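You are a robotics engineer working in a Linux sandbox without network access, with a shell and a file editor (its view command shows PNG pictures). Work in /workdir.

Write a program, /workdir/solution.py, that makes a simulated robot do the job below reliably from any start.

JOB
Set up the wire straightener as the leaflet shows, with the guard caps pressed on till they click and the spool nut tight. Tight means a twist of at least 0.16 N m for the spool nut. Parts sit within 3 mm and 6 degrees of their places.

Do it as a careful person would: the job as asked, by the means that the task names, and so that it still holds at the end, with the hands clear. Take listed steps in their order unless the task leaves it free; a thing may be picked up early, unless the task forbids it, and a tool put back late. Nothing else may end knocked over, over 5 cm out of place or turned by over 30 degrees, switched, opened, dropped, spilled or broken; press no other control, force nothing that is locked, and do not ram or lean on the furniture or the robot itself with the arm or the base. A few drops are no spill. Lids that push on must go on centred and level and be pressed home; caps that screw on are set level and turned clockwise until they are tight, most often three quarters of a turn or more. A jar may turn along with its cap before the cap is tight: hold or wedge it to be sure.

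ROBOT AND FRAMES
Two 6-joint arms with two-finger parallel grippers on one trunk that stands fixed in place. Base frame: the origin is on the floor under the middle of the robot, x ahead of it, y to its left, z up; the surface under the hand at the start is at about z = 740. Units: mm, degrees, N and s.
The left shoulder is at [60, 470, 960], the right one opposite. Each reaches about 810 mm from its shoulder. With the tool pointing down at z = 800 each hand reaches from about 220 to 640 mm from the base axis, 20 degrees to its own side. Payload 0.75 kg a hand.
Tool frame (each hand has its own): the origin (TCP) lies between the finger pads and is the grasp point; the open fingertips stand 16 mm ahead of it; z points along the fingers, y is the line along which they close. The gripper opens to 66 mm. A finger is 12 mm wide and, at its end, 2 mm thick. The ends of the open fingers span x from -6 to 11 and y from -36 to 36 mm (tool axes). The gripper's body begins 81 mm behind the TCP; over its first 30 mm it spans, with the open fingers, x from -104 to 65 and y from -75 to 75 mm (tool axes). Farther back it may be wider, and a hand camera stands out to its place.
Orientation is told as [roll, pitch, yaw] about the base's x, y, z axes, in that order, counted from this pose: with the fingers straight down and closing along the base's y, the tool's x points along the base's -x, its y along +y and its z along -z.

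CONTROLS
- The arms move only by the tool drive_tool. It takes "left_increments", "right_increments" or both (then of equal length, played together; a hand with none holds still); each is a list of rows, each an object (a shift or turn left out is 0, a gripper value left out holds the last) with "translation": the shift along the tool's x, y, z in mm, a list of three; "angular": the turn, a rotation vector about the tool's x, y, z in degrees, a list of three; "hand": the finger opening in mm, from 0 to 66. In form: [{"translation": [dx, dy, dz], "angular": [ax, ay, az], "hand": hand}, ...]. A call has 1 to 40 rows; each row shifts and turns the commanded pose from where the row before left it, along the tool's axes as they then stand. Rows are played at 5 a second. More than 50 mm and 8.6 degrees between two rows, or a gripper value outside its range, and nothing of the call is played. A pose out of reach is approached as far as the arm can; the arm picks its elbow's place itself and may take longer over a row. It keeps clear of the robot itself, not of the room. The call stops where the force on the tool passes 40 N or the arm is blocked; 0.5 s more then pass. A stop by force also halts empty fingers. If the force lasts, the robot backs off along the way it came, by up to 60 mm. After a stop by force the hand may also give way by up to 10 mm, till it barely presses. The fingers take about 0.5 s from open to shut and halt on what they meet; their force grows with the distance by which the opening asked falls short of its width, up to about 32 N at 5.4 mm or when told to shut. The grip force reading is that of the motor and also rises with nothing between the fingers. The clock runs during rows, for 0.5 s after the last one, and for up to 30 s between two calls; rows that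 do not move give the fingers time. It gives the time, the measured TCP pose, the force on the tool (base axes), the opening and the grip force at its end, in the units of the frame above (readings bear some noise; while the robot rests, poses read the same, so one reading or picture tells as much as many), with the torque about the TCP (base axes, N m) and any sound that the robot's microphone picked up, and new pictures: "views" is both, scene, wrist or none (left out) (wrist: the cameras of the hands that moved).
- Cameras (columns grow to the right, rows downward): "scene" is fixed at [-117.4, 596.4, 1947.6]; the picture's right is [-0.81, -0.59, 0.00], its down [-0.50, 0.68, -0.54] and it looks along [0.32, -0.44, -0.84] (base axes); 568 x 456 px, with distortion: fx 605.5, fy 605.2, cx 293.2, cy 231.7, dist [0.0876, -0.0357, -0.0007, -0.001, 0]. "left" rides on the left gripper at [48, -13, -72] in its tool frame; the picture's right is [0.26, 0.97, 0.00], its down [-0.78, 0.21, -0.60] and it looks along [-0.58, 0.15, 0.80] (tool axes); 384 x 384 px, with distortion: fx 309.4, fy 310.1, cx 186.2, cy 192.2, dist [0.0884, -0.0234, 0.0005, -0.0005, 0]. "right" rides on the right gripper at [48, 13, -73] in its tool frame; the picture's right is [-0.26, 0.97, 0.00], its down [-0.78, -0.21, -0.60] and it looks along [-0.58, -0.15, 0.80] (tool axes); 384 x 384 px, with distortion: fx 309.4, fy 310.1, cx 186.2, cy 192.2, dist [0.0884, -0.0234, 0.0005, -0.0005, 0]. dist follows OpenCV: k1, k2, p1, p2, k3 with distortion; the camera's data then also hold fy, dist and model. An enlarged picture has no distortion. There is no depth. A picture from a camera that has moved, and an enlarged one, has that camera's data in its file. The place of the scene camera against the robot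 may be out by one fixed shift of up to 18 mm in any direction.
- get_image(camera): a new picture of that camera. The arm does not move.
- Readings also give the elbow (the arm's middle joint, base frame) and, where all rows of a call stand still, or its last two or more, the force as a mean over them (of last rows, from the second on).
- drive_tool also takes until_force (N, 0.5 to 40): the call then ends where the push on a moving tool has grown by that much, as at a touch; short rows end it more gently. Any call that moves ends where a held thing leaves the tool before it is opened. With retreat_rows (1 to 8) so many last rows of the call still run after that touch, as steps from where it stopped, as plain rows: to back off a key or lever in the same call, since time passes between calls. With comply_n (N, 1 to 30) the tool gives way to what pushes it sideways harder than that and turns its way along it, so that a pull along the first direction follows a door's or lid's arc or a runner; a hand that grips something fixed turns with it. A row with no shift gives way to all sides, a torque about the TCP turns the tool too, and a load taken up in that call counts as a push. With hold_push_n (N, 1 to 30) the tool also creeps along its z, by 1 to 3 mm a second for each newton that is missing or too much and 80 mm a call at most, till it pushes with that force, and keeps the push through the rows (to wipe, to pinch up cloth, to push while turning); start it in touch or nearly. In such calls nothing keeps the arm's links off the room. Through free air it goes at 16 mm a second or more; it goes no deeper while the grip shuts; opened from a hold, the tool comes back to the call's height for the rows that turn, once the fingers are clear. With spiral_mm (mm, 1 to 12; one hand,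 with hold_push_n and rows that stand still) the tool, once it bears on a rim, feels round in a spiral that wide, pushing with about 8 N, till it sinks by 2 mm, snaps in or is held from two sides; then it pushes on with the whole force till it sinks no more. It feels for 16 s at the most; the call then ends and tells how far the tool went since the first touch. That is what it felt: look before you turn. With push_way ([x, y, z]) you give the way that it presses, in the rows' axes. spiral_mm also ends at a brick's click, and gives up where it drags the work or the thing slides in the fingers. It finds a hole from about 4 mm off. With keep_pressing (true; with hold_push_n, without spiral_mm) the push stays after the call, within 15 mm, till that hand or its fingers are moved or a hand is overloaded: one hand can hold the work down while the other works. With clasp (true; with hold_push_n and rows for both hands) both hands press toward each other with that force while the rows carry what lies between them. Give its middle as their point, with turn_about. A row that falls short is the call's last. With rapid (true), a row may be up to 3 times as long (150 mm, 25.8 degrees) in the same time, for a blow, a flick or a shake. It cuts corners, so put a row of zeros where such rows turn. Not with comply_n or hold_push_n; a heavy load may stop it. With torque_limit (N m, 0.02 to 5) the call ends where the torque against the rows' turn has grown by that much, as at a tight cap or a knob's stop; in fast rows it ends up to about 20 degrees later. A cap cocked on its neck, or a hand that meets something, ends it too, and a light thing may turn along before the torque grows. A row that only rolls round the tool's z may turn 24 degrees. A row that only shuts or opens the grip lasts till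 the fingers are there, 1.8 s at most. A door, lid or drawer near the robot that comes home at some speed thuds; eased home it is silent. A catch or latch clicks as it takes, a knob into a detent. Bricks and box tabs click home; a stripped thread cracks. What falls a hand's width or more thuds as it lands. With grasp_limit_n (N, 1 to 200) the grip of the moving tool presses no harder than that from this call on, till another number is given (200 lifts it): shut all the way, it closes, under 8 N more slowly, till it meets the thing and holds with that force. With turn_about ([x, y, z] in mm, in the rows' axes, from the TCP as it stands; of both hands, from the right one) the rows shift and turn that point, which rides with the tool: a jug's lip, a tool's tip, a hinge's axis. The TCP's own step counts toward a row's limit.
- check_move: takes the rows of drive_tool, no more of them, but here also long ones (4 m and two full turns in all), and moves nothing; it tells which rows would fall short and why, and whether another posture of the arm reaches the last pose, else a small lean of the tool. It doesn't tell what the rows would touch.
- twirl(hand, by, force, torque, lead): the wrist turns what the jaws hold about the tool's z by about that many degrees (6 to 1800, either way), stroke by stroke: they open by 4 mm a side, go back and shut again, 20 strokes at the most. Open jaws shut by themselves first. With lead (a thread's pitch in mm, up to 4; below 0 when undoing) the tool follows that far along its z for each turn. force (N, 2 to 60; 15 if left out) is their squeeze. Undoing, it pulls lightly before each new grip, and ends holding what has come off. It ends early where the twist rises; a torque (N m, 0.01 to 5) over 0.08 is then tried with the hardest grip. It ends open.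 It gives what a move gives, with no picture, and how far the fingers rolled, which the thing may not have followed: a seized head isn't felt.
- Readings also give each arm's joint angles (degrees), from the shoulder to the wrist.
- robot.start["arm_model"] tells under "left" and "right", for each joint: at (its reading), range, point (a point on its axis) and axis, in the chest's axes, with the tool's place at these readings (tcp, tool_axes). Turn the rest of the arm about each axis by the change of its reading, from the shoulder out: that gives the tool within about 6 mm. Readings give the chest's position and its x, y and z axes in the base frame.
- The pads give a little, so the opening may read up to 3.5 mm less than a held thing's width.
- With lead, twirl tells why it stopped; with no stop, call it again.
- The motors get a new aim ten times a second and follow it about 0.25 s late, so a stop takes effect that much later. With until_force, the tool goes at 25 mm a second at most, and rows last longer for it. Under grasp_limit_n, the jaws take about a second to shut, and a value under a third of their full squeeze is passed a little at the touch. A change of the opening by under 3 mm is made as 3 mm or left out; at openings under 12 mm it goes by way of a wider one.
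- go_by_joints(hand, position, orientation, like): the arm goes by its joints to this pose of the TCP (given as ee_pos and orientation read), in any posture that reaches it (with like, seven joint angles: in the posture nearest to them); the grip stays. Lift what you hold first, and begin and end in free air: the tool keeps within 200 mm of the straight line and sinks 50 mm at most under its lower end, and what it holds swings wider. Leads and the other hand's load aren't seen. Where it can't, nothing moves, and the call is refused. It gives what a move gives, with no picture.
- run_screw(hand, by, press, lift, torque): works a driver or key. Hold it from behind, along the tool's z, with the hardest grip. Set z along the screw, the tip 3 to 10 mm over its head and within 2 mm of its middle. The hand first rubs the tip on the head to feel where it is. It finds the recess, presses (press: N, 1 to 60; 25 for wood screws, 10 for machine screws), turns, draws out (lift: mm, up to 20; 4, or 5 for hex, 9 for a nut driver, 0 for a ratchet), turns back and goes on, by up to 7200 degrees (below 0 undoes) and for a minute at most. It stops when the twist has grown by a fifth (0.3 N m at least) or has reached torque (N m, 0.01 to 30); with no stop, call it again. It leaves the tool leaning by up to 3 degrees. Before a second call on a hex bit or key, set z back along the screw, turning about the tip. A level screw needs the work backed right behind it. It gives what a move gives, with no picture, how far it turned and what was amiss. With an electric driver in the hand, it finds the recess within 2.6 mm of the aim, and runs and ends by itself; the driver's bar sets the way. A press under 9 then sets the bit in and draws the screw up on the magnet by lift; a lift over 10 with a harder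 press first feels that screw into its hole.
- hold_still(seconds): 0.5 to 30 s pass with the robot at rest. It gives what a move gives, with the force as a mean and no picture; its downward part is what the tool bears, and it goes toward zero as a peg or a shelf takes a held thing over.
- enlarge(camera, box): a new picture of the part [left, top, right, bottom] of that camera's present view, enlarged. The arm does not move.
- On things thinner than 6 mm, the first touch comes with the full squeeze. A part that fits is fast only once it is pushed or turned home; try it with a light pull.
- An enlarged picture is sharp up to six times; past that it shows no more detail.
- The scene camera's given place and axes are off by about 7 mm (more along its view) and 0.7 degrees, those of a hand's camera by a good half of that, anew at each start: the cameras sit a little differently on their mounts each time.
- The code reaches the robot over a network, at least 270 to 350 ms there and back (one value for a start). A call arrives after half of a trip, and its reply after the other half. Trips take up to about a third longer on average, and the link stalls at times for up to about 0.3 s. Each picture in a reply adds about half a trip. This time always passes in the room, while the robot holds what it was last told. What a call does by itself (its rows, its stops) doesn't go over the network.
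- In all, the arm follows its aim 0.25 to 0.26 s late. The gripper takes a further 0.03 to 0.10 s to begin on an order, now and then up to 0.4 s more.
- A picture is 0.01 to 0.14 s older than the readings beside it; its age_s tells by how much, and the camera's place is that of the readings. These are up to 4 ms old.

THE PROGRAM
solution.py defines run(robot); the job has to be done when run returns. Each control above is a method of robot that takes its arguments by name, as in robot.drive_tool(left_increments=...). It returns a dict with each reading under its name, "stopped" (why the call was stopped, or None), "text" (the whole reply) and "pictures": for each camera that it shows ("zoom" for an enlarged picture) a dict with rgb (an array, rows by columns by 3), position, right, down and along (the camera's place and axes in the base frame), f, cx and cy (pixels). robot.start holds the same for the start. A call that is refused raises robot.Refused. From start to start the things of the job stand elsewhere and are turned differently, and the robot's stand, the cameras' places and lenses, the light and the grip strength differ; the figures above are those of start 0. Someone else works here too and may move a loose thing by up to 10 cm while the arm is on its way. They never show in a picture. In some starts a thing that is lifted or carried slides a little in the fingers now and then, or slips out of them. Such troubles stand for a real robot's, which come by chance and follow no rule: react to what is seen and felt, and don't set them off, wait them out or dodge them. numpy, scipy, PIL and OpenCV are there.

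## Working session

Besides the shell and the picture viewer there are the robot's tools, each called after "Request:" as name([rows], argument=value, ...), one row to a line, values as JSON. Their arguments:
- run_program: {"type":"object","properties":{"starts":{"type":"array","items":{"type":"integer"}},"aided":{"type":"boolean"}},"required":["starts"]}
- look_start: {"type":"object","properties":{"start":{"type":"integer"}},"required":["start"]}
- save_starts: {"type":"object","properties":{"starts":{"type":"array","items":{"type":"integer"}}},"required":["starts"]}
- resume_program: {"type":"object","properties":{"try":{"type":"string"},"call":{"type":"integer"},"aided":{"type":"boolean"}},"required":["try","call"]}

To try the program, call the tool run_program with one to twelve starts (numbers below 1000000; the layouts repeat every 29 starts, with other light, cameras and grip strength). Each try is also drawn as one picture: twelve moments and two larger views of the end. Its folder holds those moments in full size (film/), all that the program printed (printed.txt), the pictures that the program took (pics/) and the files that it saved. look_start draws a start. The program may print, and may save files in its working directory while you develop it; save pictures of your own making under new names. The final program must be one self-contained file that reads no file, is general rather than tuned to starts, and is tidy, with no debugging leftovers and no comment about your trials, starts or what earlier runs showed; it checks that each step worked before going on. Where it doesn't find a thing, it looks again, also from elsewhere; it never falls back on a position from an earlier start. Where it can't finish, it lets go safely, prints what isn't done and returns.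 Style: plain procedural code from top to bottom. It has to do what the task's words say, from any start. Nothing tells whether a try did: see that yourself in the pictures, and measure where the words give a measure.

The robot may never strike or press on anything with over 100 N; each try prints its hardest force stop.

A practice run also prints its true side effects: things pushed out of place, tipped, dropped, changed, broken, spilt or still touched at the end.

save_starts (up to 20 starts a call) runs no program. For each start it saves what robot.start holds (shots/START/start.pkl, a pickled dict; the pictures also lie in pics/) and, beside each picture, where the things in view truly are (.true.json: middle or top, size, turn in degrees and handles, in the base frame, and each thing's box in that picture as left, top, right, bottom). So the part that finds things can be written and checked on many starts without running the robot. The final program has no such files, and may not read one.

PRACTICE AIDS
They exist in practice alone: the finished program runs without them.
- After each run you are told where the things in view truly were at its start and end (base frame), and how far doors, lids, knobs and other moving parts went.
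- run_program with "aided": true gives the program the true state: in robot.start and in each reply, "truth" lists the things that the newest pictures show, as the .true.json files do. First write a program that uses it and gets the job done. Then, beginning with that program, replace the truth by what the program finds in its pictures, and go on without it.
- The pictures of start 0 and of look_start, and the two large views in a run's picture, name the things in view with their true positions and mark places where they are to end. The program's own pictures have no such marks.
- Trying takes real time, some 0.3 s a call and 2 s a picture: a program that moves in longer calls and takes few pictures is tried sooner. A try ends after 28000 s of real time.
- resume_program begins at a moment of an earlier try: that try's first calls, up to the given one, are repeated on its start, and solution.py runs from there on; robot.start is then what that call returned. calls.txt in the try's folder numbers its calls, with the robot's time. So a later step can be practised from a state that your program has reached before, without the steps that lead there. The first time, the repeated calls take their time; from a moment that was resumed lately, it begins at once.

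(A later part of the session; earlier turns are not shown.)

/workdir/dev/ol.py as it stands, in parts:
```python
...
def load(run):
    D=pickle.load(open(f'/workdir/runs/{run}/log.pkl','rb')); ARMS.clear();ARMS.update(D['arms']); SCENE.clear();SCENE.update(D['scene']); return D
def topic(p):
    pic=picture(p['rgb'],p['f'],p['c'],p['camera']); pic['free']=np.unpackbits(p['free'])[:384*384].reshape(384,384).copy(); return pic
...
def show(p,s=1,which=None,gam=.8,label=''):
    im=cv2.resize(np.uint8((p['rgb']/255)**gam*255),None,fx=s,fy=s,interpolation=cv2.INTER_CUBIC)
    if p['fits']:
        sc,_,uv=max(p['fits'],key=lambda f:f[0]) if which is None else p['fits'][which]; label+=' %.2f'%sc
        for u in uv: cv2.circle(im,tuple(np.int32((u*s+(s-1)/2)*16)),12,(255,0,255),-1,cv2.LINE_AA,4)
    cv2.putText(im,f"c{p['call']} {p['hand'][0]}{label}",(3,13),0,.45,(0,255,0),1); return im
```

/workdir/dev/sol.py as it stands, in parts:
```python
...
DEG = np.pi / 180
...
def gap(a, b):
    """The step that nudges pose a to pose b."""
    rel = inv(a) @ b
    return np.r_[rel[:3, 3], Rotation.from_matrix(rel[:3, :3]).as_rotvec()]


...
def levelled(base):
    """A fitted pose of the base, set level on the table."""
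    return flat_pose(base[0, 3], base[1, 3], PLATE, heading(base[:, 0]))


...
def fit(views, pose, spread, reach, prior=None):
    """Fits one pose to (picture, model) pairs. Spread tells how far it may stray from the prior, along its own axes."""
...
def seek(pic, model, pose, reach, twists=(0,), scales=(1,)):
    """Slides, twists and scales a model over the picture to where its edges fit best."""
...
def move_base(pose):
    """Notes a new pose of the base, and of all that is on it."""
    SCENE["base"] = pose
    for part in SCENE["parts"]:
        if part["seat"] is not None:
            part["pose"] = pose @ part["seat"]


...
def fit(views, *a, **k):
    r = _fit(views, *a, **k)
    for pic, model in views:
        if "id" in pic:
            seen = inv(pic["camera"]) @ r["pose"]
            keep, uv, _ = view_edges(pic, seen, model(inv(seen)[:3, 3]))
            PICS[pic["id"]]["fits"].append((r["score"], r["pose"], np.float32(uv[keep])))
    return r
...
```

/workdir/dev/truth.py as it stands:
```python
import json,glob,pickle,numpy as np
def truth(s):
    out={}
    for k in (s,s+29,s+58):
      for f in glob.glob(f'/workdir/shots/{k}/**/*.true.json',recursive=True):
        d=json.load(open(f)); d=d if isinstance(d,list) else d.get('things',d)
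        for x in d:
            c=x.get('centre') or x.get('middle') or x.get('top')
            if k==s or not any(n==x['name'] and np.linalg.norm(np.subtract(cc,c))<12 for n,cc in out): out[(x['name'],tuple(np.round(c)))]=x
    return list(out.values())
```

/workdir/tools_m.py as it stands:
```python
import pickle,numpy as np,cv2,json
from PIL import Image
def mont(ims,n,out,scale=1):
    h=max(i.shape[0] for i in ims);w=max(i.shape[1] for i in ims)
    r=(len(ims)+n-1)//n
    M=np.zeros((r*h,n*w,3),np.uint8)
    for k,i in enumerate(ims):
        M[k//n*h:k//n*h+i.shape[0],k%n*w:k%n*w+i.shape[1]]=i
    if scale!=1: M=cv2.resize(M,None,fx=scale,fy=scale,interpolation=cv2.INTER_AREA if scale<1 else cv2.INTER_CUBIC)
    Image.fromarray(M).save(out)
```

```bash
cd /workdir && cat src/b_vision.py src/y_dev.py; cat tmp/t10.py tmp/dry2.py tmp/t20.py tmp/t16.py tmp/ed.py; cat dev/ol.py
```

```text
# ---------------------------------------------------------------- fitting edge models to pictures
# A model is a function of the eye's place in the model's frame. It gives the edges seen from there, a row for each:
# point (3), direction (3), outward direction (3), colour of the inside against the outside (3, zero for any), weight.

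ANY = (0, 0, 0)


def edge_rows(pts, along, outward, tint, weight=1.0):
    n = len(pts)
    return np.hstack([pts] + [np.broadcast_to(v, (n, 3)) for v in (along, outward, tint)] + [np.full((n, 1), weight)])


def line_edge(a, b, outward, tint, step, weight=1.0):
    a, b = np.array(a, float), np.array(b, float)
    n = max(2, int(np.linalg.norm(b - a) / step))
    return edge_rows(a + np.outer((np.arange(n) + 0.5) / n, b - a), unit(b - a), outward, tint, weight)


def circle_edge(centre, radius, n, tint, weight=1.0):
    phi = (np.arange(n) + 0.5) * 2 * np.pi / n
    out = np.c_[np.cos(phi), np.sin(phi), np.zeros(n)]
    return edge_rows(centre + radius * out, np.c_[-out[:, 1], out[:, 0], out[:, 2]], out, tint, weight)


def box_edges(x, y, z, hx, hy, tint, step):
    return [line_edge((x + (a - b) * hx, y + (b + a) * hy, z), (x + (a + b) * hx, y + (b - a) * hy, z), (a, b, 0), tint, step)
            for a, b in ((1, 0), (-1, 0), (0, 1), (0, -1))]


def hidden(pts, eye, drums):
    """Which points the upright drums (x, y, radius, foot, top) hide from the eye."""
    out = np.zeros(len(pts), bool)
    ray = eye - pts
    rise = np.where(np.abs(ray[:, 2]) < 1e-6, 1e-6, ray[:, 2])
    level = (ray[:, :2] ** 2).sum(1) + 1e-9
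    for x, y, radius, foot, top in drums:
        a, b = (foot - pts[:, 2]) / rise, (top - pts[:, 2]) / rise
        low, high = np.maximum(np.minimum(a, b), 0), np.minimum(np.maximum(a, b), 1)
        rel = pts[:, :2] - (x, y)
        nearest = np.clip(-(rel * ray[:, :2]).sum(1) / level, low, high)
        out |= (high > low) & (((rel + nearest[:, None] * ray[:, :2]) ** 2).sum(1) < radius ** 2)
    return out


def lathe_edges(profile, creases, eye, n=64):
    """Edges of a turned part. Its profile (radius, height) runs from the lower bore out, up and in."""
    profile = np.array(profile, float)
    run = np.diff(profile, axis=0)
    face = unit(np.c_[run[:, 1], -run[:, 0]])
    walls = [(a, b) for a, b in zip(profile, profile[1:]) if b[1] - a[1] > 2]
    rows = []
    for j, (radius, z) in enumerate(profile):
        bore = j in (0, len(run))
        ring = circle_edge((0, 0, z), radius, n // 2 if bore else n, (-1, -1, -1) if bore else ANY)
        ray = unit(eye - ring[:, :3])
        ray = np.c_[(ray * ring[:, 6:9]).sum(1), ray[:, 2]]
        before, after = face[max(j - 1, 0)], face[min(j, len(run) - 1)]
        front = np.c_[ray @ before > 0, ray @ after > 0]
        if bore:
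            rows.append(ring[(ray @ before > 0.15) & (radius > 0)])
        elif before[0] * after[1] > before[1] * after[0]:
            out = unit(before + after)
            ring[:, 6:9] = ring[:, 6:9] * out[0] + (0, 0, out[1])
            rows.append(ring[front.sum(1) == 1])
            if j in creases:
                ring[:, 12] = 0.4
                rows.append(ring[front.all(1)])
    far = np.hypot(eye[0], eye[1])
    for a, b in walls:
        for sign in (1, -1) if far > a[0] + 1 else ():
            phi = heading(eye) + sign * np.arccos(a[0] / far)
            out = np.array([np.cos(phi), np.sin(phi), 0])
            rows.append(line_edge(out * a[0] + UP * a[1], out * b[0] + UP * b[1], out, ANY, 8 * profile[:, 0].max() / n))
    rows = np.vstack(rows)
    return rows[~hidden(rows[:, :3], eye, [(0, 0, min(a[0], b[0]) - 0.15, a[1] + 0.05, b[1] - 0.05) for a, b in walls])]


def prism_edges(outline, half, eye, step, tint):
    """Edges of a plate with a convex outline (anticlockwise in x, y) between z = -half and half."""
    outline = np.c_[outline, np.zeros(len(outline))]
    ahead = np.roll(outline, -1, 0)
    face = unit(np.cross(ahead - outline, UP))
    front = ((eye - outline) * face).sum(1) > 0
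    rows = []
    for k, (a, b, out) in enumerate(zip(outline, ahead, face)):
        for sign in (1, -1):
            shown = eye[2] * sign > half
            if shown or front[k]:
                inner = shown and front[k]
                rows.append(line_edge(a + sign * half * UP, b + sign * half * UP, out + sign * UP, ANY if inner else tint, step, 0.3 if inner else 1))
        if front[k] != front[k - 1]:
            rows.append(line_edge(a - half * UP, a + half * UP, out + face[k - 1], tint, step))
    return rows


def picture(rgb, f, centre, camera):
    """A picture made ready for fitting; "free" marks the pixels that nothing near the camera covers."""
    img = np.float32(rgb)
    soft = cv2.GaussianBlur(img, (0, 0), 1.0)
    return {"rgb": img, "f": f, "c": np.array(centre, float), "camera": camera, "free": np.ones(img.shape[:2], np.uint8),
            "gain": 100 / (cv2.GaussianBlur(img.mean(2), (0, 0), 5) + 12),
            "gx": cv2.Sobel(soft, -1, 1, 0, scale=1 / 8), "gy": cv2.Sobel(soft, -1, 0, 1, scale=1 / 8)}


def pixels(pic, pts):
    """The pixels of points given in the camera's frame."""
    return pts[..., :2] / np.maximum(pts[..., 2:], 1.0) * pic["f"] + pic["c"]


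def project(pic, pts):
    return pixels(pic, carry(inv(pic["camera"]), pts))


def ground(pic, uv, height):
    """The points at this height that the pixels show."""
    uv = np.asarray(uv, float)
    ray = np.concatenate([(uv - pic["c"]) / pic["f"], np.ones(uv.shape[:-1] + (1,))], -1) @ pic["camera"][:3, :3].T
    eye = pic["camera"][:3, 3]
    return eye + ray * (height - eye[2]) / np.minimum(ray[..., 2:], -0.02)


def sample(img, uv):
    out = cv2.remap(img, np.float32(uv).reshape(-1, uv.shape[-2], 2), None, cv2.INTER_LINEAR, borderMode=cv2.BORDER_REPLICATE)
    return out.reshape(uv.shape[:-1] + img.shape[2:])


def in_view(pic, uv):
    keep = (uv > 3).all(-1) & (uv < np.array(pic["free"].shape[::-1]) - 4).all(-1)
    keep[keep] = pic["free"][uv[keep, 1].astype(int), uv[keep, 0].astype(int)] > 0
    return keep


def cover(pic, pts, margin):
    """Marks the pixels within the outline of these points as covered."""
    hull = cv2.convexHull(np.int32(np.clip(project(pic, pts), -9000, 9000)))
    cv2.fillConvexPoly(pic["free"], hull, 0)
    cv2.polylines(pic["free"], [hull], True, 0, 2 * int(margin) + 1)


def view_edges(pic, seen, rows):
    """For a model at the pose "seen" in the camera's frame: which edges are in view, their pixels, their normals."""
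    pts = carry(seen, rows[:, :3])
    uv = pixels(pic, pts)
    normal = unit(pixels(pic, pts + 0.1 * rows[:, 3:6] @ seen[:3, :3].T) - uv)[:, ::-1] * (1, -1)
    side = ((pixels(pic, pts + 0.1 * rows[:, 6:9] @ seen[:3, :3].T) - uv) * normal).sum(1)
    return (pts[:, 2] > 20) & in_view(pic, uv), uv, normal * np.where(side < 0, -1, 1)[:, None]


def edge_strength(pic, uv, normal, tint):
    """The contrast across each edge, at pixels uv (edges by places by 2)."""
    step = -(sample(pic["gx"], uv) * normal[:, None, :1] + sample(pic["gy"], uv) * normal[:, None, 1:])
    signed = np.maximum((step * unit(tint)[:, None]).sum(2), 0)
    return np.where(np.abs(tint).sum(1)[:, None] > 0, signed, np.linalg.norm(step, axis=2))


def match(pic, model, pose, reach):
    """For each edge in view: the offset to the picture's edge, its weight, the trust in it, its slope with the pose."""
    seen = inv(pic["camera"]) @ pose
    rows = model(inv(seen)[:3, 3])
    keep, uv, normal = view_edges(pic, seen, rows)
    if not keep.any():
        return np.zeros((0, 9))
    rows, uv, normal = rows[keep], uv[keep], normal[keep]
    steps = np.arange(-np.ceil(2 * reach + 1), np.ceil(2 * reach + 1) + 0.1, 0.5)
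    power = edge_strength(pic, uv[:, None] + steps[:, None] * normal[:, None], normal, rows[:, 9:12]) * sample(pic["gain"], uv[:, None])
    mid = power[:, 1:-1]
    worth = (mid >= power[:, :-2]) * (mid > power[:, 2:]) * mid / (mid + 8) * np.exp(-0.5 * (steps[1:-1] / (1.3 * reach)) ** 2)
    i, k = np.arange(len(rows)), worth.argmax(1) + 1
    wide = cv2.blur(np.float32(power), (3, 1))
    a, b, c = wide[i, k - 1], wide[i, k], wide[i, k + 1]
    offset = steps[k] + 0.5 * np.clip(0.5 * (a - c) / np.minimum(a - 2 * b + c, -1e-6), -1, 1)
    trust = (worth.max(1) > 0) * power[i, k] ** 2 / (power[i, k] ** 2 + 6)
    pts = carry(seen, rows[:, :3])
    slope = np.c_[normal, -(normal * pts[:, :2]).sum(1) / pts[:, 2]] * pic["f"] / pts[:, 2:] @ seen[:3, :3]
    return np.c_[offset, rows[:, 12], trust, slope, np.cross(rows[:, :3], slope)]


def fit(views, pose, spread, reach, prior=None):
    """Fits one pose to (picture, model) pairs. Spread tells how far it may stray from the prior, along its own axes."""
    prior = pose if prior is None else prior
    stiff = np.diag(1 / np.asarray(spread, float) ** 2)
    for radius in [r for r in (16, 11, 8, 5.5, 4, 2.8, 2) if r < reach] + [1.5, 1.5]:
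        found = np.vstack([match(pic, model, pose, radius) for pic, model in views])
        if len(found) < 12:
            return {"pose": prior, "score": 0.0, "count": 0, "info": np.zeros((6, 6))}
        offset, weight, trust, slope = found[:, 0], found[:, 1], found[:, 2], found[:, 3:]
        step = np.zeros(6)
        for width in (1.0, 0.7, 0.5, 0.45):
            pull = slope.T * trust * weight / (1 + ((offset - slope @ step) / (width * radius)) ** 2) ** 2 / (0.5 * radius) ** 2
            step = np.linalg.solve(pull @ slope + stiff, pull @ offset + stiff @ gap(pose, prior))
        pose = nudge(pose, step)
    good = trust * np.exp(-0.5 * ((offset - slope @ step) / 1.2) ** 2)
    return {"pose": pose, "score": good @ weight / weight.sum(), "count": good.sum(), "info": pull @ slope}


def seek(pic, model, pose, reach, twists=(0,), scales=(1,)):
    """Slides, twists and scales a model over the picture to where its edges fit best."""
    seen = inv(pic["camera"]) @ pose
    rows = model(inv(seen)[:3, 3])
    keep = view_edges(pic, seen, rows)[0]
    if keep.sum() < 12:
        return pose
    rows = rows[keep][::max(1, keep.sum() // 120)]
    pitch = max(1.5, reach / 14)
    blur = {k: cv2.GaussianBlur(pic[k] * (pic["gain"] * pic["free"])[..., None], (0, 0), pitch * 0.7) * pitch for k in ("gx", "gy")}
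    line = np.arange(-np.ceil(reach / pitch), np.ceil(reach / pitch) + 1) * pitch
    shifts = np.stack(np.meshgrid(line, line), -1).reshape(-1, 2)
    mid = carry(seen, rows[:, :3].mean(0))
    best, most = seen, -1
    for twist in twists:
        for scale in scales:
            rot = turn(unit(mid) * twist * DEG)
            moved = frame(rot, mid / scale - rot @ mid) @ seen
            _, uv, normal = view_edges(pic, moved, rows)
            power = edge_strength(blur, uv[:, None] + shifts, normal, rows[:, 9:12])
            total = rows[:, 12] @ (power / (power + 8)) * (1 - 0.1 * (shifts ** 2).sum(1) / reach ** 2)
            if total.max() > most:
                aim = unit(np.r_[pixels(pic, mid) + shifts[total.argmax()] - pic["c"], pic["f"]])
                best, most = frame(turn(np.cross(unit(mid), aim))) @ moved, total.max()
    return pic["camera"] @ best


# ---- DEV
import pickle, time, traceback, os
LOG = []
_tf = open("trace.txt", "w") if __name__ != "sol" else __import__("sys").stdout
def trace(*a, end="\n"):
    print("[%d %.0f]" % (len(LOG), _clock[0]), *a, file=_tf, flush=True, end=end)
_clock = [0]
_call = call
TRUTH = {}
def call(control, **options):
    reply = _call(control, **options)
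    _clock[0] = reply.get("clock", _clock[0])
    if "truth" in reply: TRUTH["now"] = reply["truth"]
    LOG.append((control, options, {k: v for k, v in reply.items() if k != "pictures"},
                {h: {k: np.copy(a[k]) for k in ("q", "sag", "sense", "offset", "bend", "command") if k in a} for h, a in ARMS.items()}))
    if reply.get("stopped"): trace("STOPPED", control, reply["stopped"][:90])
    if "out of reach" in reply["text"]: trace("SHORT", reply["text"].split("out of reach")[1][38:130].split("\n")[0])
    if reply.get("heard"): trace("HEARD", reply["heard"])
    return reply
_snap = snap
PICS = []
def snap(arm, *a, **k):
    pic = _snap(arm, *a, **k)
    pic["id"] = len(PICS)
    PICS.append({"call": len(LOG), "hand": arm["hand"], "rgb": np.uint8(np.clip(pic["rgb"], 0, 255)), "f": pic["f"], "c": pic["c"], "camera": pic["camera"], "tool": tool_pose(arm),
                 "width": arm["width"], "base": SCENE["base"], "fits": [], "truth": TRUTH.get("now"), "free": pic["free"]})
    return pic
_fit = fit
def fit(views, *a, **k):
    r = _fit(views, *a, **k)
    for pic, model in views:
        if "id" in pic:
            seen = inv(pic["camera"]) @ r["pose"]
            keep, uv, _ = view_edges(pic, seen, model(inv(seen)[:3, 3]))
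            PICS[pic["id"]]["fits"].append((r["score"], r["pose"], np.float32(uv[keep])))
    return r
_run = run
def run(robot):
    np.set_printoptions(precision=2, suppress=True, linewidth=200)
    t = time.time()
    try:
        _run(robot)
    except Exception:
        traceback.print_exc(file=_tf); print(traceback.format_exc()[-300:])
    finally:
        for p in PICS: p["free"] = np.packbits(p["free"])
        pickle.dump({"log": LOG, "pics": PICS, "arms": ARMS, "scene": {k: v for k, v in SCENE.items() if k != "robot"}}, open("log.pkl", "wb"))
        trace("real", round(time.time() - t))
from dry import *
for s in range(29):
    setup(s); b=SCENE['base']; g=loose_parts('guard')[0]
    txt='%2d base %4.0f %4.0f %4.0f board x %3.0f guard %s far %.0f cost %.1f'%(s,b[0,3],b[1,3],heading(b[:,0])/DEG,SCENE['boards'][0][0,3],np.round(g['pose'][:2,3]),np.linalg.norm((g['pose'][:3,3]-ARMS['right']['shoulder'])[:2]),reach_cost(b[None])[0])
    for k,seat in STEPS[2:7]:
        L=loose_parts(k)
        if L: L[0]['seat']=seat; L[0]['pose']=b@seat
    for k in range(3):
        m=plan(g,STEPS[7][1],0)
        if m is None: txt+=' NONE'; break
        G=m['grip']; tips=[carry(G,finger_corners(63,s_,16.3))[:2,2].min() for s_ in (1,-1)]
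        txt+=' | %s %.1f x%.0f tips %s q2 %.0f>%.0f lift %d'%(m['arm']['hand'][0],m['cost'],carry(G,(PAD,0,16))[0],np.round(tips,1),tool_angles(m['arm'],g['pose']@G)[2]/DEG,tool_angles(m['arm'],m['pose']@m['put'])[2]/DEG,m['lift'])
        g['pose']=m['pose']
        if m['seat'] is not None: break
    print(txt,flush=True)
from dry import *
for s in map(int,sys.argv[1:]):
    setup(s); first=SCENE['base']; t=time.time(); n=0
    print(s,end=' ')
    for k in range(10):
        m=best_slide(first)
        if m is None: break
        n+=1
        arm,h,P=m; peg=carry(SCENE["base"], h)
        way=(arm["shoulder"] - peg) * (1, 1, 0)
        print('    ',arm['hand'],h,carry(P,h)-carry(SCENE['base'],h),'far %.0f lever %.0f  %.0fs'%(np.linalg.norm(way),np.cross(peg-SCENE['base'][:3,3],unit(way))[2],time.time()-t)); SCENE['base']=P


    print('   ',dry(),flush=True)
from ol import *
D=load('019_start64'); p=D['pics'][77]; pose=max(p['fits'],key=lambda f:f[0])[1]
part={'kind':'guide','pose':pose,'seat':None,'worth':1}
forget(loose_parts('guide')); SCENE['parts']+=[part,{'kind':'guide','pose':SCENE['base']@STEPS[1][1],'seat':STEPS[1][1],'worth':1}]
print(pose.round(2),SCENE['base'].round(2),floor_gap('guide',pose))
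o=holds('guide'); seat=STEPS[0][1]
tilts=np.tile(np.repeat(np.arange(-180,180,6),4),2)
def desc(c): return sorted({(int(k//240),int(tilts[k])) for k in np.flatnonzero(np.isfinite(c))})
for a in ARMS.values():
    print(a['hand'],'pick',desc(grip_costs(a,part,grounded(part),30,o)[0]))
    print(a['hand'],'seat',desc(grip_costs(a,part,SCENE['base']@seat,26,o,32)[0]))
print(np.round(free_spots(part)))
print(plan(part,seat,0) is not None)
from ol import *
D=load('019_start78'); out=[]
for i,p in enumerate(D['pics']):
    if p['f']>330: continue
    pic=topic(p); uv=project(pic,np.array([371,420,763.]))
    if (uv>20).all() and (uv<364).all() and carry(inv(pic['camera']),np.array([371,420,763.]))[2]>50 and len(out)<6 and (i<30 or i>108):
        im=show(p,1,label=' #%d'%i); m=tinted(pic,'spool'); im2=im.copy(); im2[m>0]=(0,255,0)
        print(i,[(np.round(b['place']),b['whole']) for b in blobs(pic,'spool')]); out+=[im,im2]
mont(out[:8],4,'tmp/a.png')
import re
def sub(f,a,b):
    s=open(f).read(); assert s.count(a)==1,(f,a,s.count(a)); open(f,'w').write(s.replace(a,b))
def setfn(f,name,new):
    s=open(f).read(); m=re.search(r'^def %s\(.*?(?=^\S|\Z)'%name,s[s.index('def %s('%name):].replace('\ndef','\ndef'),re.S|re.M) 
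    i=s.index('def %s('%name); m=re.search(r'\n\n\n(?=\S)',s[i:]); j=i+m.start()+1 if m else len(s)
    open(f,'w').write(s[:i]+new.strip('\n')+'\n'+s[j:] if new else s[:i]+s[j+2:])
import sys;sys.path[:0]=['/workdir/dev','/workdir']
from sol import *
import sol
from tools_m import mont
from truth import truth
np.set_printoptions(precision=2, suppress=True, linewidth=200)
def load(run):
    D=pickle.load(open(f'/workdir/runs/{run}/log.pkl','rb')); ARMS.clear();ARMS.update(D['arms']); SCENE.clear();SCENE.update(D['scene']); return D
def topic(p):
    pic=picture(p['rgb'],p['f'],p['c'],p['camera']); pic['free']=np.unpackbits(p['free'])[:384*384].reshape(384,384).copy(); return pic
def ortho(pics,x0=180,x1=900,y0=-620,y1=620,k=.6,z=745):
    X,Y=np.meshgrid(np.arange(x1,x0,-1/k),np.arange(y1,y0,-1/k),indexing='ij'); P=np.stack([X,Y,X*0+z],-1); out=np.zeros(X.shape+(3,),np.uint8); best=np.full(X.shape,1e9)
    for p in pics:
        uv=project(p,P); d=np.linalg.norm(P-p['camera'][:3,3],axis=-1); ok=in_view(p,uv)&(d<best)&(carry(inv(p['camera']),P)[...,2]>50)
        out[ok]=sample(p['rgb'],uv)[ok]; best[ok]=d[ok]
    return out,lambda x,y:(int((y1-y)*k),int((x1-x)*k))
def show(p,s=1,which=None,gam=.8,label=''):
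    im=cv2.resize(np.uint8((p['rgb']/255)**gam*255),None,fx=s,fy=s,interpolation=cv2.INTER_CUBIC)
    if p['fits']:
        sc,_,uv=max(p['fits'],key=lambda f:f[0]) if which is None else p['fits'][which]; label+=' %.2f'%sc
        for u in uv: cv2.circle(im,tuple(np.int32((u*s+(s-1)/2)*16)),12,(255,0,255),-1,cv2.LINE_AA,4)
    cv2.putText(im,f"c{p['call']} {p['hand'][0]}{label}",(3,13),0,.45,(0,255,0),1); return im
```

```bash
cd /workdir && awk '/===== ring/,0' runs/019_start76/trace.txt | cut -c1-170 | head -60; cat tmp/dry.py; cat tmp/res.py | head -30
```

```text
[342 628] ===== ring [-125.    0.    5.]
[344 635] examine 107 ring 1.21 [-4.7 -0.1  2.8] 1 gap -2.8
[344 635] plan left 13.9 tilt 35 > 36 lift 10 seat
[347 642] take [-0.1 -0.   0.6] [348 643] width -1.0
[351 650] held 108 0.91 [-0.2  0.2  0.8] [-0.   0.1  0. ]
[352 650] base 109 0.97 31 [ 0.3 -0.4 -1.2 -0.2 -0.1 -0.2]
[356 656] ready [-1.5  0.9 -1.9]
[357 657] feel 0 [-1.9 -0.7 -3.3] [-10.   10.5   3.6]
[358 660] down [ 2.6 -3.2  8.7] [-5.1  5.5  5.7]
[359 662] feel 0 [  0.2   0.6 -38.6] [ 19.3 -21.1  -9.9]
[360 663] down [0.2 0.1 2. ] [-13.9  14.1   4.3]
[364 667] base 110 0.78 42 [ 0.2 -2.3 -2.  -0.1 -0.1  0.6]
[366 669] placed 111 0.16 [-0.4 -0.1  9.3  0.4  0.4  0. ]
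[369 681] examine 112 ring 0.99 [-0.6  4.1 -1.2] 1 gap -0.1
[369 681] plan right 10.4 tilt 18 > 18 lift 10 seat
[372 688] take [-0.7  1.2  1.2] [373 689] width -1.0
[376 693] held 113 0.87 [ 1.  -0.1  0.2] [ 0.3 -0.1 -0.1]
[377 693] base 114 0.48 17 [-0.1  2.4 -0.9 -0.  -0.   0.5]
[379 697] spot 477 -82 [156.  48.] [np.float64(0.38), np.float64(0.17), np.float64(0.57), np.float64(0.16), np.float64(0.25), np.float64(0.14)]
[381 701] spot 551 -48 [352.  99.] [np.float64(0.14), np.float64(0.16)]
[383 704] spot 601 -21 [333. 112.] [np.float64(0.16), np.float64(0.18)]
[385 708] spot 428 -76 [247.  66.] [np.float64(0.17), np.float64(0.17), np.float64(0.2), np.float64(0.17), np.float64(0.19), np.float64(0.16)]
[387 713] spot 448 -84 [227.  88.] [np.float64(0.24), np.float64(0.29), np.float64(0.17), np.float64(0.38), np.float64(0.22), np.float64(0.41)]
[389 717] spot 452 -82 [221.  87.] [np.float64(0.2), np.float64(0.17), np.float64(0.31), np.float64(0.44), np.float64(0.44), np.float64(0.2)]
[391 722] spot 602 -1 [314.  91.] [np.float64(0.23), np.float64(0.22)]
[393 725] spot 609 14 [291.  89.] [np.float64(0.22), np.float64(0.24), np.float64(0.23), np.float64(0.21), np.float64(0.21), np.float64(0.19)]
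[395 729] spot 621 -10 [290. 117.] [np.float64(0.16), np.float64(0.16), np.float64(0.17), np.float64(0.16), np.float64(0.17), np.float64(0.17)]
[397 734] spot 487 -30 [114.  48.] [np.float64(0.14), np.float64(0.43), np.float64(0.26), np.float64(0.13), np.float64(0.14), np.float64(0.96)]
[399 738] spot 559 -32 [310.  92.] [np.float64(0.2), np.float64(0.2)]
[401 742] spot 586 -25 [275. 105.] [np.float64(0.18), np.float64(0.16), np.float64(0.18), np.float64(0.17), np.float64(0.17), np.float64(0.16)]
[403 747] spot 440 -89 [251.  87.] [np.float64(0.31), np.float64(0.27), np.float64(0.32), np.float64(0.52), np.float64(0.52), np.float64(0.39)]
[405 751] spot 449 -84 [229.  87.] [np.float64(0.23), np.float64(0.28), np.float64(0.18), np.float64(0.41), np.float64(0.23), np.float64(0.42)]
[407 755] spot 404 -154 [56. 11.] [np.float64(0.19), np.float64(0.17), np.float64(0.4), np.float64(0.2), np.float64(0.48), np.float64(0.15)]
[408 760] put aside 1.826073566098418
[410 764] held 130 0.89 [ 0.1  0.  -0. ] [ 0.   0.1 -0. ]
[412 767] set down [-0.3 -0.2 -1.5]
[416 774] examine 131 ring 1.24 [ 0.  -0.2 -0.5] 1 gap -2.4
[416 774] plan right 12.0 tilt 17 > 18 lift 10 seat
[421 782] take [0.7 0.4 1. ] [422 784] width -1.5
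[425 789] held 132 0.87 [-0.2 -0.1 -0.7] [ 0.6 -0.7 -0.2]
[426 789] base 133 0.41 15 [ 0.5  2.4 -1.  -0.  -0.   0.4]
[428 793] spot 464 -79 [188.  54.] [np.float64(0.17), np.float64(0.15), np.float64(0.2), np.float64(0.21), np.float64(0.25), np.float64(0.18)]
[430 797] spot 422 -144 [60. 11.] [np.float64(0.26), np.float64(0.17), np.float64(0.45), np.float64(0.23), np.float64(0.47), np.float64(0.17)]
[432 801] spot 433 -93 [267.  87.] [np.float64(0.2), np.float64(0.31), np.float64(0.31), np.float64(0.54), np.float64(0.54), np.float64(0.42)]
[434 806] spot 416 -86 [241.  55.] [np.float64(0.17), np.float64(0.19), np.float64(0.19), np.float64(0.17), np.float64(0.21), np.float64(0.14)]
[436 810] spot 444 -86 [240.  87.] [np.float64(0.26), np.float64(0.19), np.float64(0.18), np.float64(0.22), np.float64(0.37), np.float64(0.37)]
[438 813] spot 449 -84 [224.  87.] [np.float64(0.2), np.float64(0.3), np.float64(0.18), np.float64(0.44), np.float64(0.22), np.float64(0.43)]
[440 819] spot 603 0 [315.  91.] [np.float64(0.22), np.float64(0.22)]
[442 822] spot 609 12 [288.  89.] [np.float64(0.21), np.float64(0.21), np.float64(0.25), np.float64(0.2), np.float64(0.2), np.float64(0.21)]
[444 826] spot 609 13 [286.  89.] [np.float64(0.21), np.float64(0.22), np.float64(0.25), np.float64(0.22), np.float64(0.22), np.float64(0.2)]
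[446 830] spot 490 -32 [111.  51.] [np.float64(0.43), np.float64(0.14), np.float64(0.27), np.float64(0.14), np.float64(0.11), np.float64(0.97)]
[448 835] spot 559 -33 [313.  93.] [np.float64(0.2), np.float64(0.19)]
[450 838] spot 597 6 [322.  89.] [np.float64(0.23), np.float64(0.16)]
[452 842] spot 441 -89 [252.  87.] [np.float64(0.29), np.float64(0.22), np.float64(0.34), np.float64(0.5), np.float64(0.5), np.float64(0.3)]
[454 846] spot 448 -85 [228.  87.] [np.float64(0.22), np.float64(0.31), np.float64(0.18), np.float64(0.42), np.float64(0.23), np.float64(0.44)]
[456 850] spot 404 -155 [60. 11.] [np.float64(0.24), np.float64(0.12), np.float64(0.41), np.float64(0.19), np.float64(0.32), np.float64(0.19)]
[457 856] put aside 2.2426621238525724
[459 860] held 149 0.89 [ 0.1 -0.  -0. ] [-0.3  0.1  0.1]
[461 863] set down [-0.1  1.5 -1.3]
[465 870] examine 150 ring 1.29 [-0.3 -0.3 -0.9] 1 gap -2.5
from ol import *
KIND={'brake ring':'ring','wire spool':'spool','roller guard':'guard','wire guide':'guide','spool nut':'nut','guard cap':'cap','brass roller':'brass roller','nylon roller':'nylon roller'}
def setup(s):
    D=load('016_start25')
    for a in ARMS.values(): a['offset']=np.zeros(6); a['bend']=np.eye(4)
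    T=truth(s); t=[t for t in T if 'base' in t['name']][0]
    B=[flat_pose(b['centre'][0]+4,b['centre'][1],BOARD,((b['yaw']+45)%90-45)*DEG) for n in ('spool board','roller board') for b in [b for b in T if b['name']==n][:1]]
    SCENE['boards']=B; SCENE['base']=flat_pose(t['centre'][0]+4,t['centre'][1],PLATE,t['yaw']*DEG); SCENE['parts']=[]
    front=min(b[0,3] for b in B)
    SCENE['fixtures']=[block(B[0], -75, -52.5, 17, 60, 0, 763), (400, B[1][1, 3] - 500, 0, 900, 200, 0, 2000)]+[block(B[1], 80, y, 41, 6, 0, 761) for y in (-42, 42)]
    SCENE['spots']=np.array([(x,y,TABLE) for x in np.arange(front-200,front+150,16) for y in np.arange(-500,500,16)])
    for t in T:
        if t['name'] in KIND:
            k=KIND[t['name']]; c=np.add(t['centre'],(4,0,0)); P=flat_pose(*c,t['yaw']*DEG)@spin(0,t['tilt']*DEG*(t['tilt']>12))
            if k=='guide': P=P@shift(0,0,-11)
            if not any(p['kind']==k and np.linalg.norm(p['pose'][:3,3]-P[:3,3])<15 for p in SCENE['parts']): SCENE['parts'].append({'kind':k,'pose':P,'seat':None,'worth':1})
def dry(only=None):
    out=[]
    slots = sorted((shift(x, y, 0) for x, y in SLOTS), key=lambda slot: -np.linalg.norm((SCENE["base"] @ slot)[:3, 3] - ARMS["left"]["shoulder"]))
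    for kind,seat in [('guide',s) for s in slots]+STEPS[2:]:
        L=loose_parts(kind)
        if not L: out.append(kind+' none'); continue
        p=L[0]; txt=kind[:3]+':'
        for k in range(4 if only is None or kind in only else 0):
            m=plan(p,seat,0)
            if m is None: txt+=' FAIL'; break
            a,b=p['pose']@m['grip'],m['pose']@m['put']
            txt+=' %s%.0f(%d>%d)'%(m['arm']['hand'][0],m['cost'],180-slant(a)/DEG,180-slant(b)/DEG)
            p['pose']=m['pose']
            if m['seat'] is not None and np.allclose(m['seat'],seat): break
        p['pose']=SCENE['base']@seat; p['seat']=seat
        if len(txt)>4: out.append(txt)
    return ' | '.join(out)
if __name__=='__main__':
    for s in map(int,sys.argv[1:]):
        setup(s); print(s,'%.1f'%reach_cost(SCENE['base'][None])[0],dry(('guard','guide')),flush=True)
def resume(robot, run, n):
    D = pickle.load(open("/workdir/runs/%s/log.pkl" % run, "rb"))
    ARMS.update(D["arms"]); SCENE.update(D["scene"], robot=robot)
    for h, a in D["log"][n - 1][3].items(): ARMS[h].update(a)
    take_readings(robot.start)
    for a in ARMS.values(): a["known"] = True
    return D
```

```bash
cd /workdir && cat > tmp/t21.py <<'E'
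from ol import *
D=load('019_start76'); out=[]
for i in (109,110,111,114,133):
    p=D['pics'][i]; pic=topic(p); base=p['base']; move_base(base)
    out.append(show(p,1,which=0,label=' #%d'%i))
    if i==111: continue
    for nm,st,sp,r in (('plain',base,[2,2,1,.005,.005,.015],8),('seek',seek(pic,base_edges,base,24),[4,4,2,.005,.005,.015],4),('seek',seek(pic,base_edges,base,24),[2,2,1,.005,.005,.015],4)):
        f=fit([(pic,base_edges)],st,sp,r,levelled(base))
        print(i,nm,'%.2f %.0f'%(f['score'],f['count']),gap(base,f['pose'])/np.r_[1,1,1,DEG,DEG,DEG])
mont(out,3,'tmp/a.png')
E
./py tmp/t21.py; cat runs/01[89]_*/trace.txt | grep '\] base ' | awk '{s=$5;c=$6; k=(s>0.75?"hi":s>0.58?"mid":"lo") (c>45?" many":c>12?" some":" few"); n[k]++} END{for(k in n) print k,n[k]}'; cat runs/01[89]_*/trace.txt | grep '\] base ' | awk '$5<0.62' | cut -c1-100 | head -30
```

```text
109 plain 0.97 31 [ 0.25 -0.46 -1.25 -0.16 -0.06 -0.23]
109 seek 0.97 31 [ 0.26 -0.49 -1.26 -0.16 -0.05 -0.24]
109 seek 0.97 31 [ 0.25 -0.46 -1.25 -0.16 -0.06 -0.23]
110 plain 0.78 42 [ 0.16 -2.32 -2.01 -0.11 -0.06  0.62]
110 seek 0.78 43 [ 1.16 -4.33 -0.4  -0.22  0.01  0.66]
110 seek 0.77 42 [ 0.19 -2.35 -1.98 -0.12 -0.05  0.63]
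114 plain 0.49 17 [-0.1   2.35 -0.91 -0.03 -0.01  0.45]
114 seek 0.82 30 [ 0.6  -1.34  0.01 -0.12  0.02  0.6 ]
114 seek 0.82 30 [ 0.55 -1.21 -0.32 -0.15  0.12  0.66]
133 plain 0.41 15 [ 0.52  2.4  -1.02 -0.02 -0.03  0.38]
133 seek 0.77 29 [ 1.12 -1.36 -0.28 -0.13  0.01  0.57]
133 seek 0.78 30 [ 1.12 -1.25 -0.48 -0.16  0.08  0.6 ]
lo few 22
mid some 13
mid many 78
lo some 3
hi few 6
hi some 38
hi many 469
[422 792] base 119 0.60 39 [-0.4 -2.1 -0.3  0.5 -0.3 -0.2]
[285 506] base 93 0.61 17 [ 0.4  2.1  0.2 -0.1 -0.  -0.7]
[408 742] base 113 0.00 0 [ 0.  -0.   0.5  0.3  0.1  0. ]
[455 824] base 121 0.00 0 [ 0.  -0.   0.5  0.3  0.1  0. ]
[459 828] base 123 0.00 0 [ 0.  -0.   0.5  0.3  0.1  0. ]
[499 938] base 125 0.00 0 [ 0.  -0.   0.5  0.3  0.1  0. ]
[540 1046] base 127 0.00 0 [ 0.  -0.   0.5  0.3  0.1  0. ]
[575 1133] base 129 0.00 0 [ 0.  -0.   0.5  0.3  0.1  0. ]
[597 1179] base 131 0.00 0 [ 0.  -0.   0.5  0.3  0.1  0. ]
[609 1199] base 133 0.00 0 [ 0.  -0.   0.5  0.3  0.1  0. ]
[268 470] base 88 0.00 0 [-0.  -0.   0.3  0.1 -0.1 -0. ]
[287 503] base 90 0.00 0 [-0.  -0.   0.3  0.1 -0.1 -0. ]
[269 543] base 89 0.00 0 [-0.   0.   0.2 -0.1 -0.2  0. ]
[365 725] base 105 0.00 0 [ 0.   0.   0.4 -0.1  0.1 -0. ]
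[400 784] base 111 0.00 0 [ 0.   0.   0.4 -0.1  0.1 -0. ]
[402 834] base 105 0.00 0 [-0.  -0.   0.8  0.6 -0.3 -0. ]
[288 563] base 95 0.00 0 [ 0.   0.   0.3 -0.2  0.  -0. ]
[377 693] base 114 0.48 17 [-0.1  2.4 -0.9 -0.  -0.   0.5]
[426 789] base 133 0.41 15 [ 0.5  2.4 -1.  -0.  -0.   0.4]
[290 526] base 90 0.00 0 [-0.  -0.  -0.4 -0.1  0.2 -0. ]
[303 552] base 87 0.48 16 [ 1.3  1.8  0.1 -0.3 -0.3  0.1]
[448 849] base 114 0.00 0 [-0.   0.   0.8 -0.2 -0.   0. ]
[485 958] base 116 0.00 0 [-0.   0.   0.8 -0.2 -0.   0. ]
[522 1065] base 118 0.00 0 [-0.   0.   0.8 -0.2 -0.   0. ]
[556 1154] base 120 0.00 0 [-0.   0.   0.8 -0.2 -0.   0. ]
[570 1176] base 122 0.00 0 [-0.   0.   0.8 -0.2 -0.   0. ]
[360 661] base 108 0.00 0 [-0.   0.   0.7 -0.  -0.1  0. ]
```

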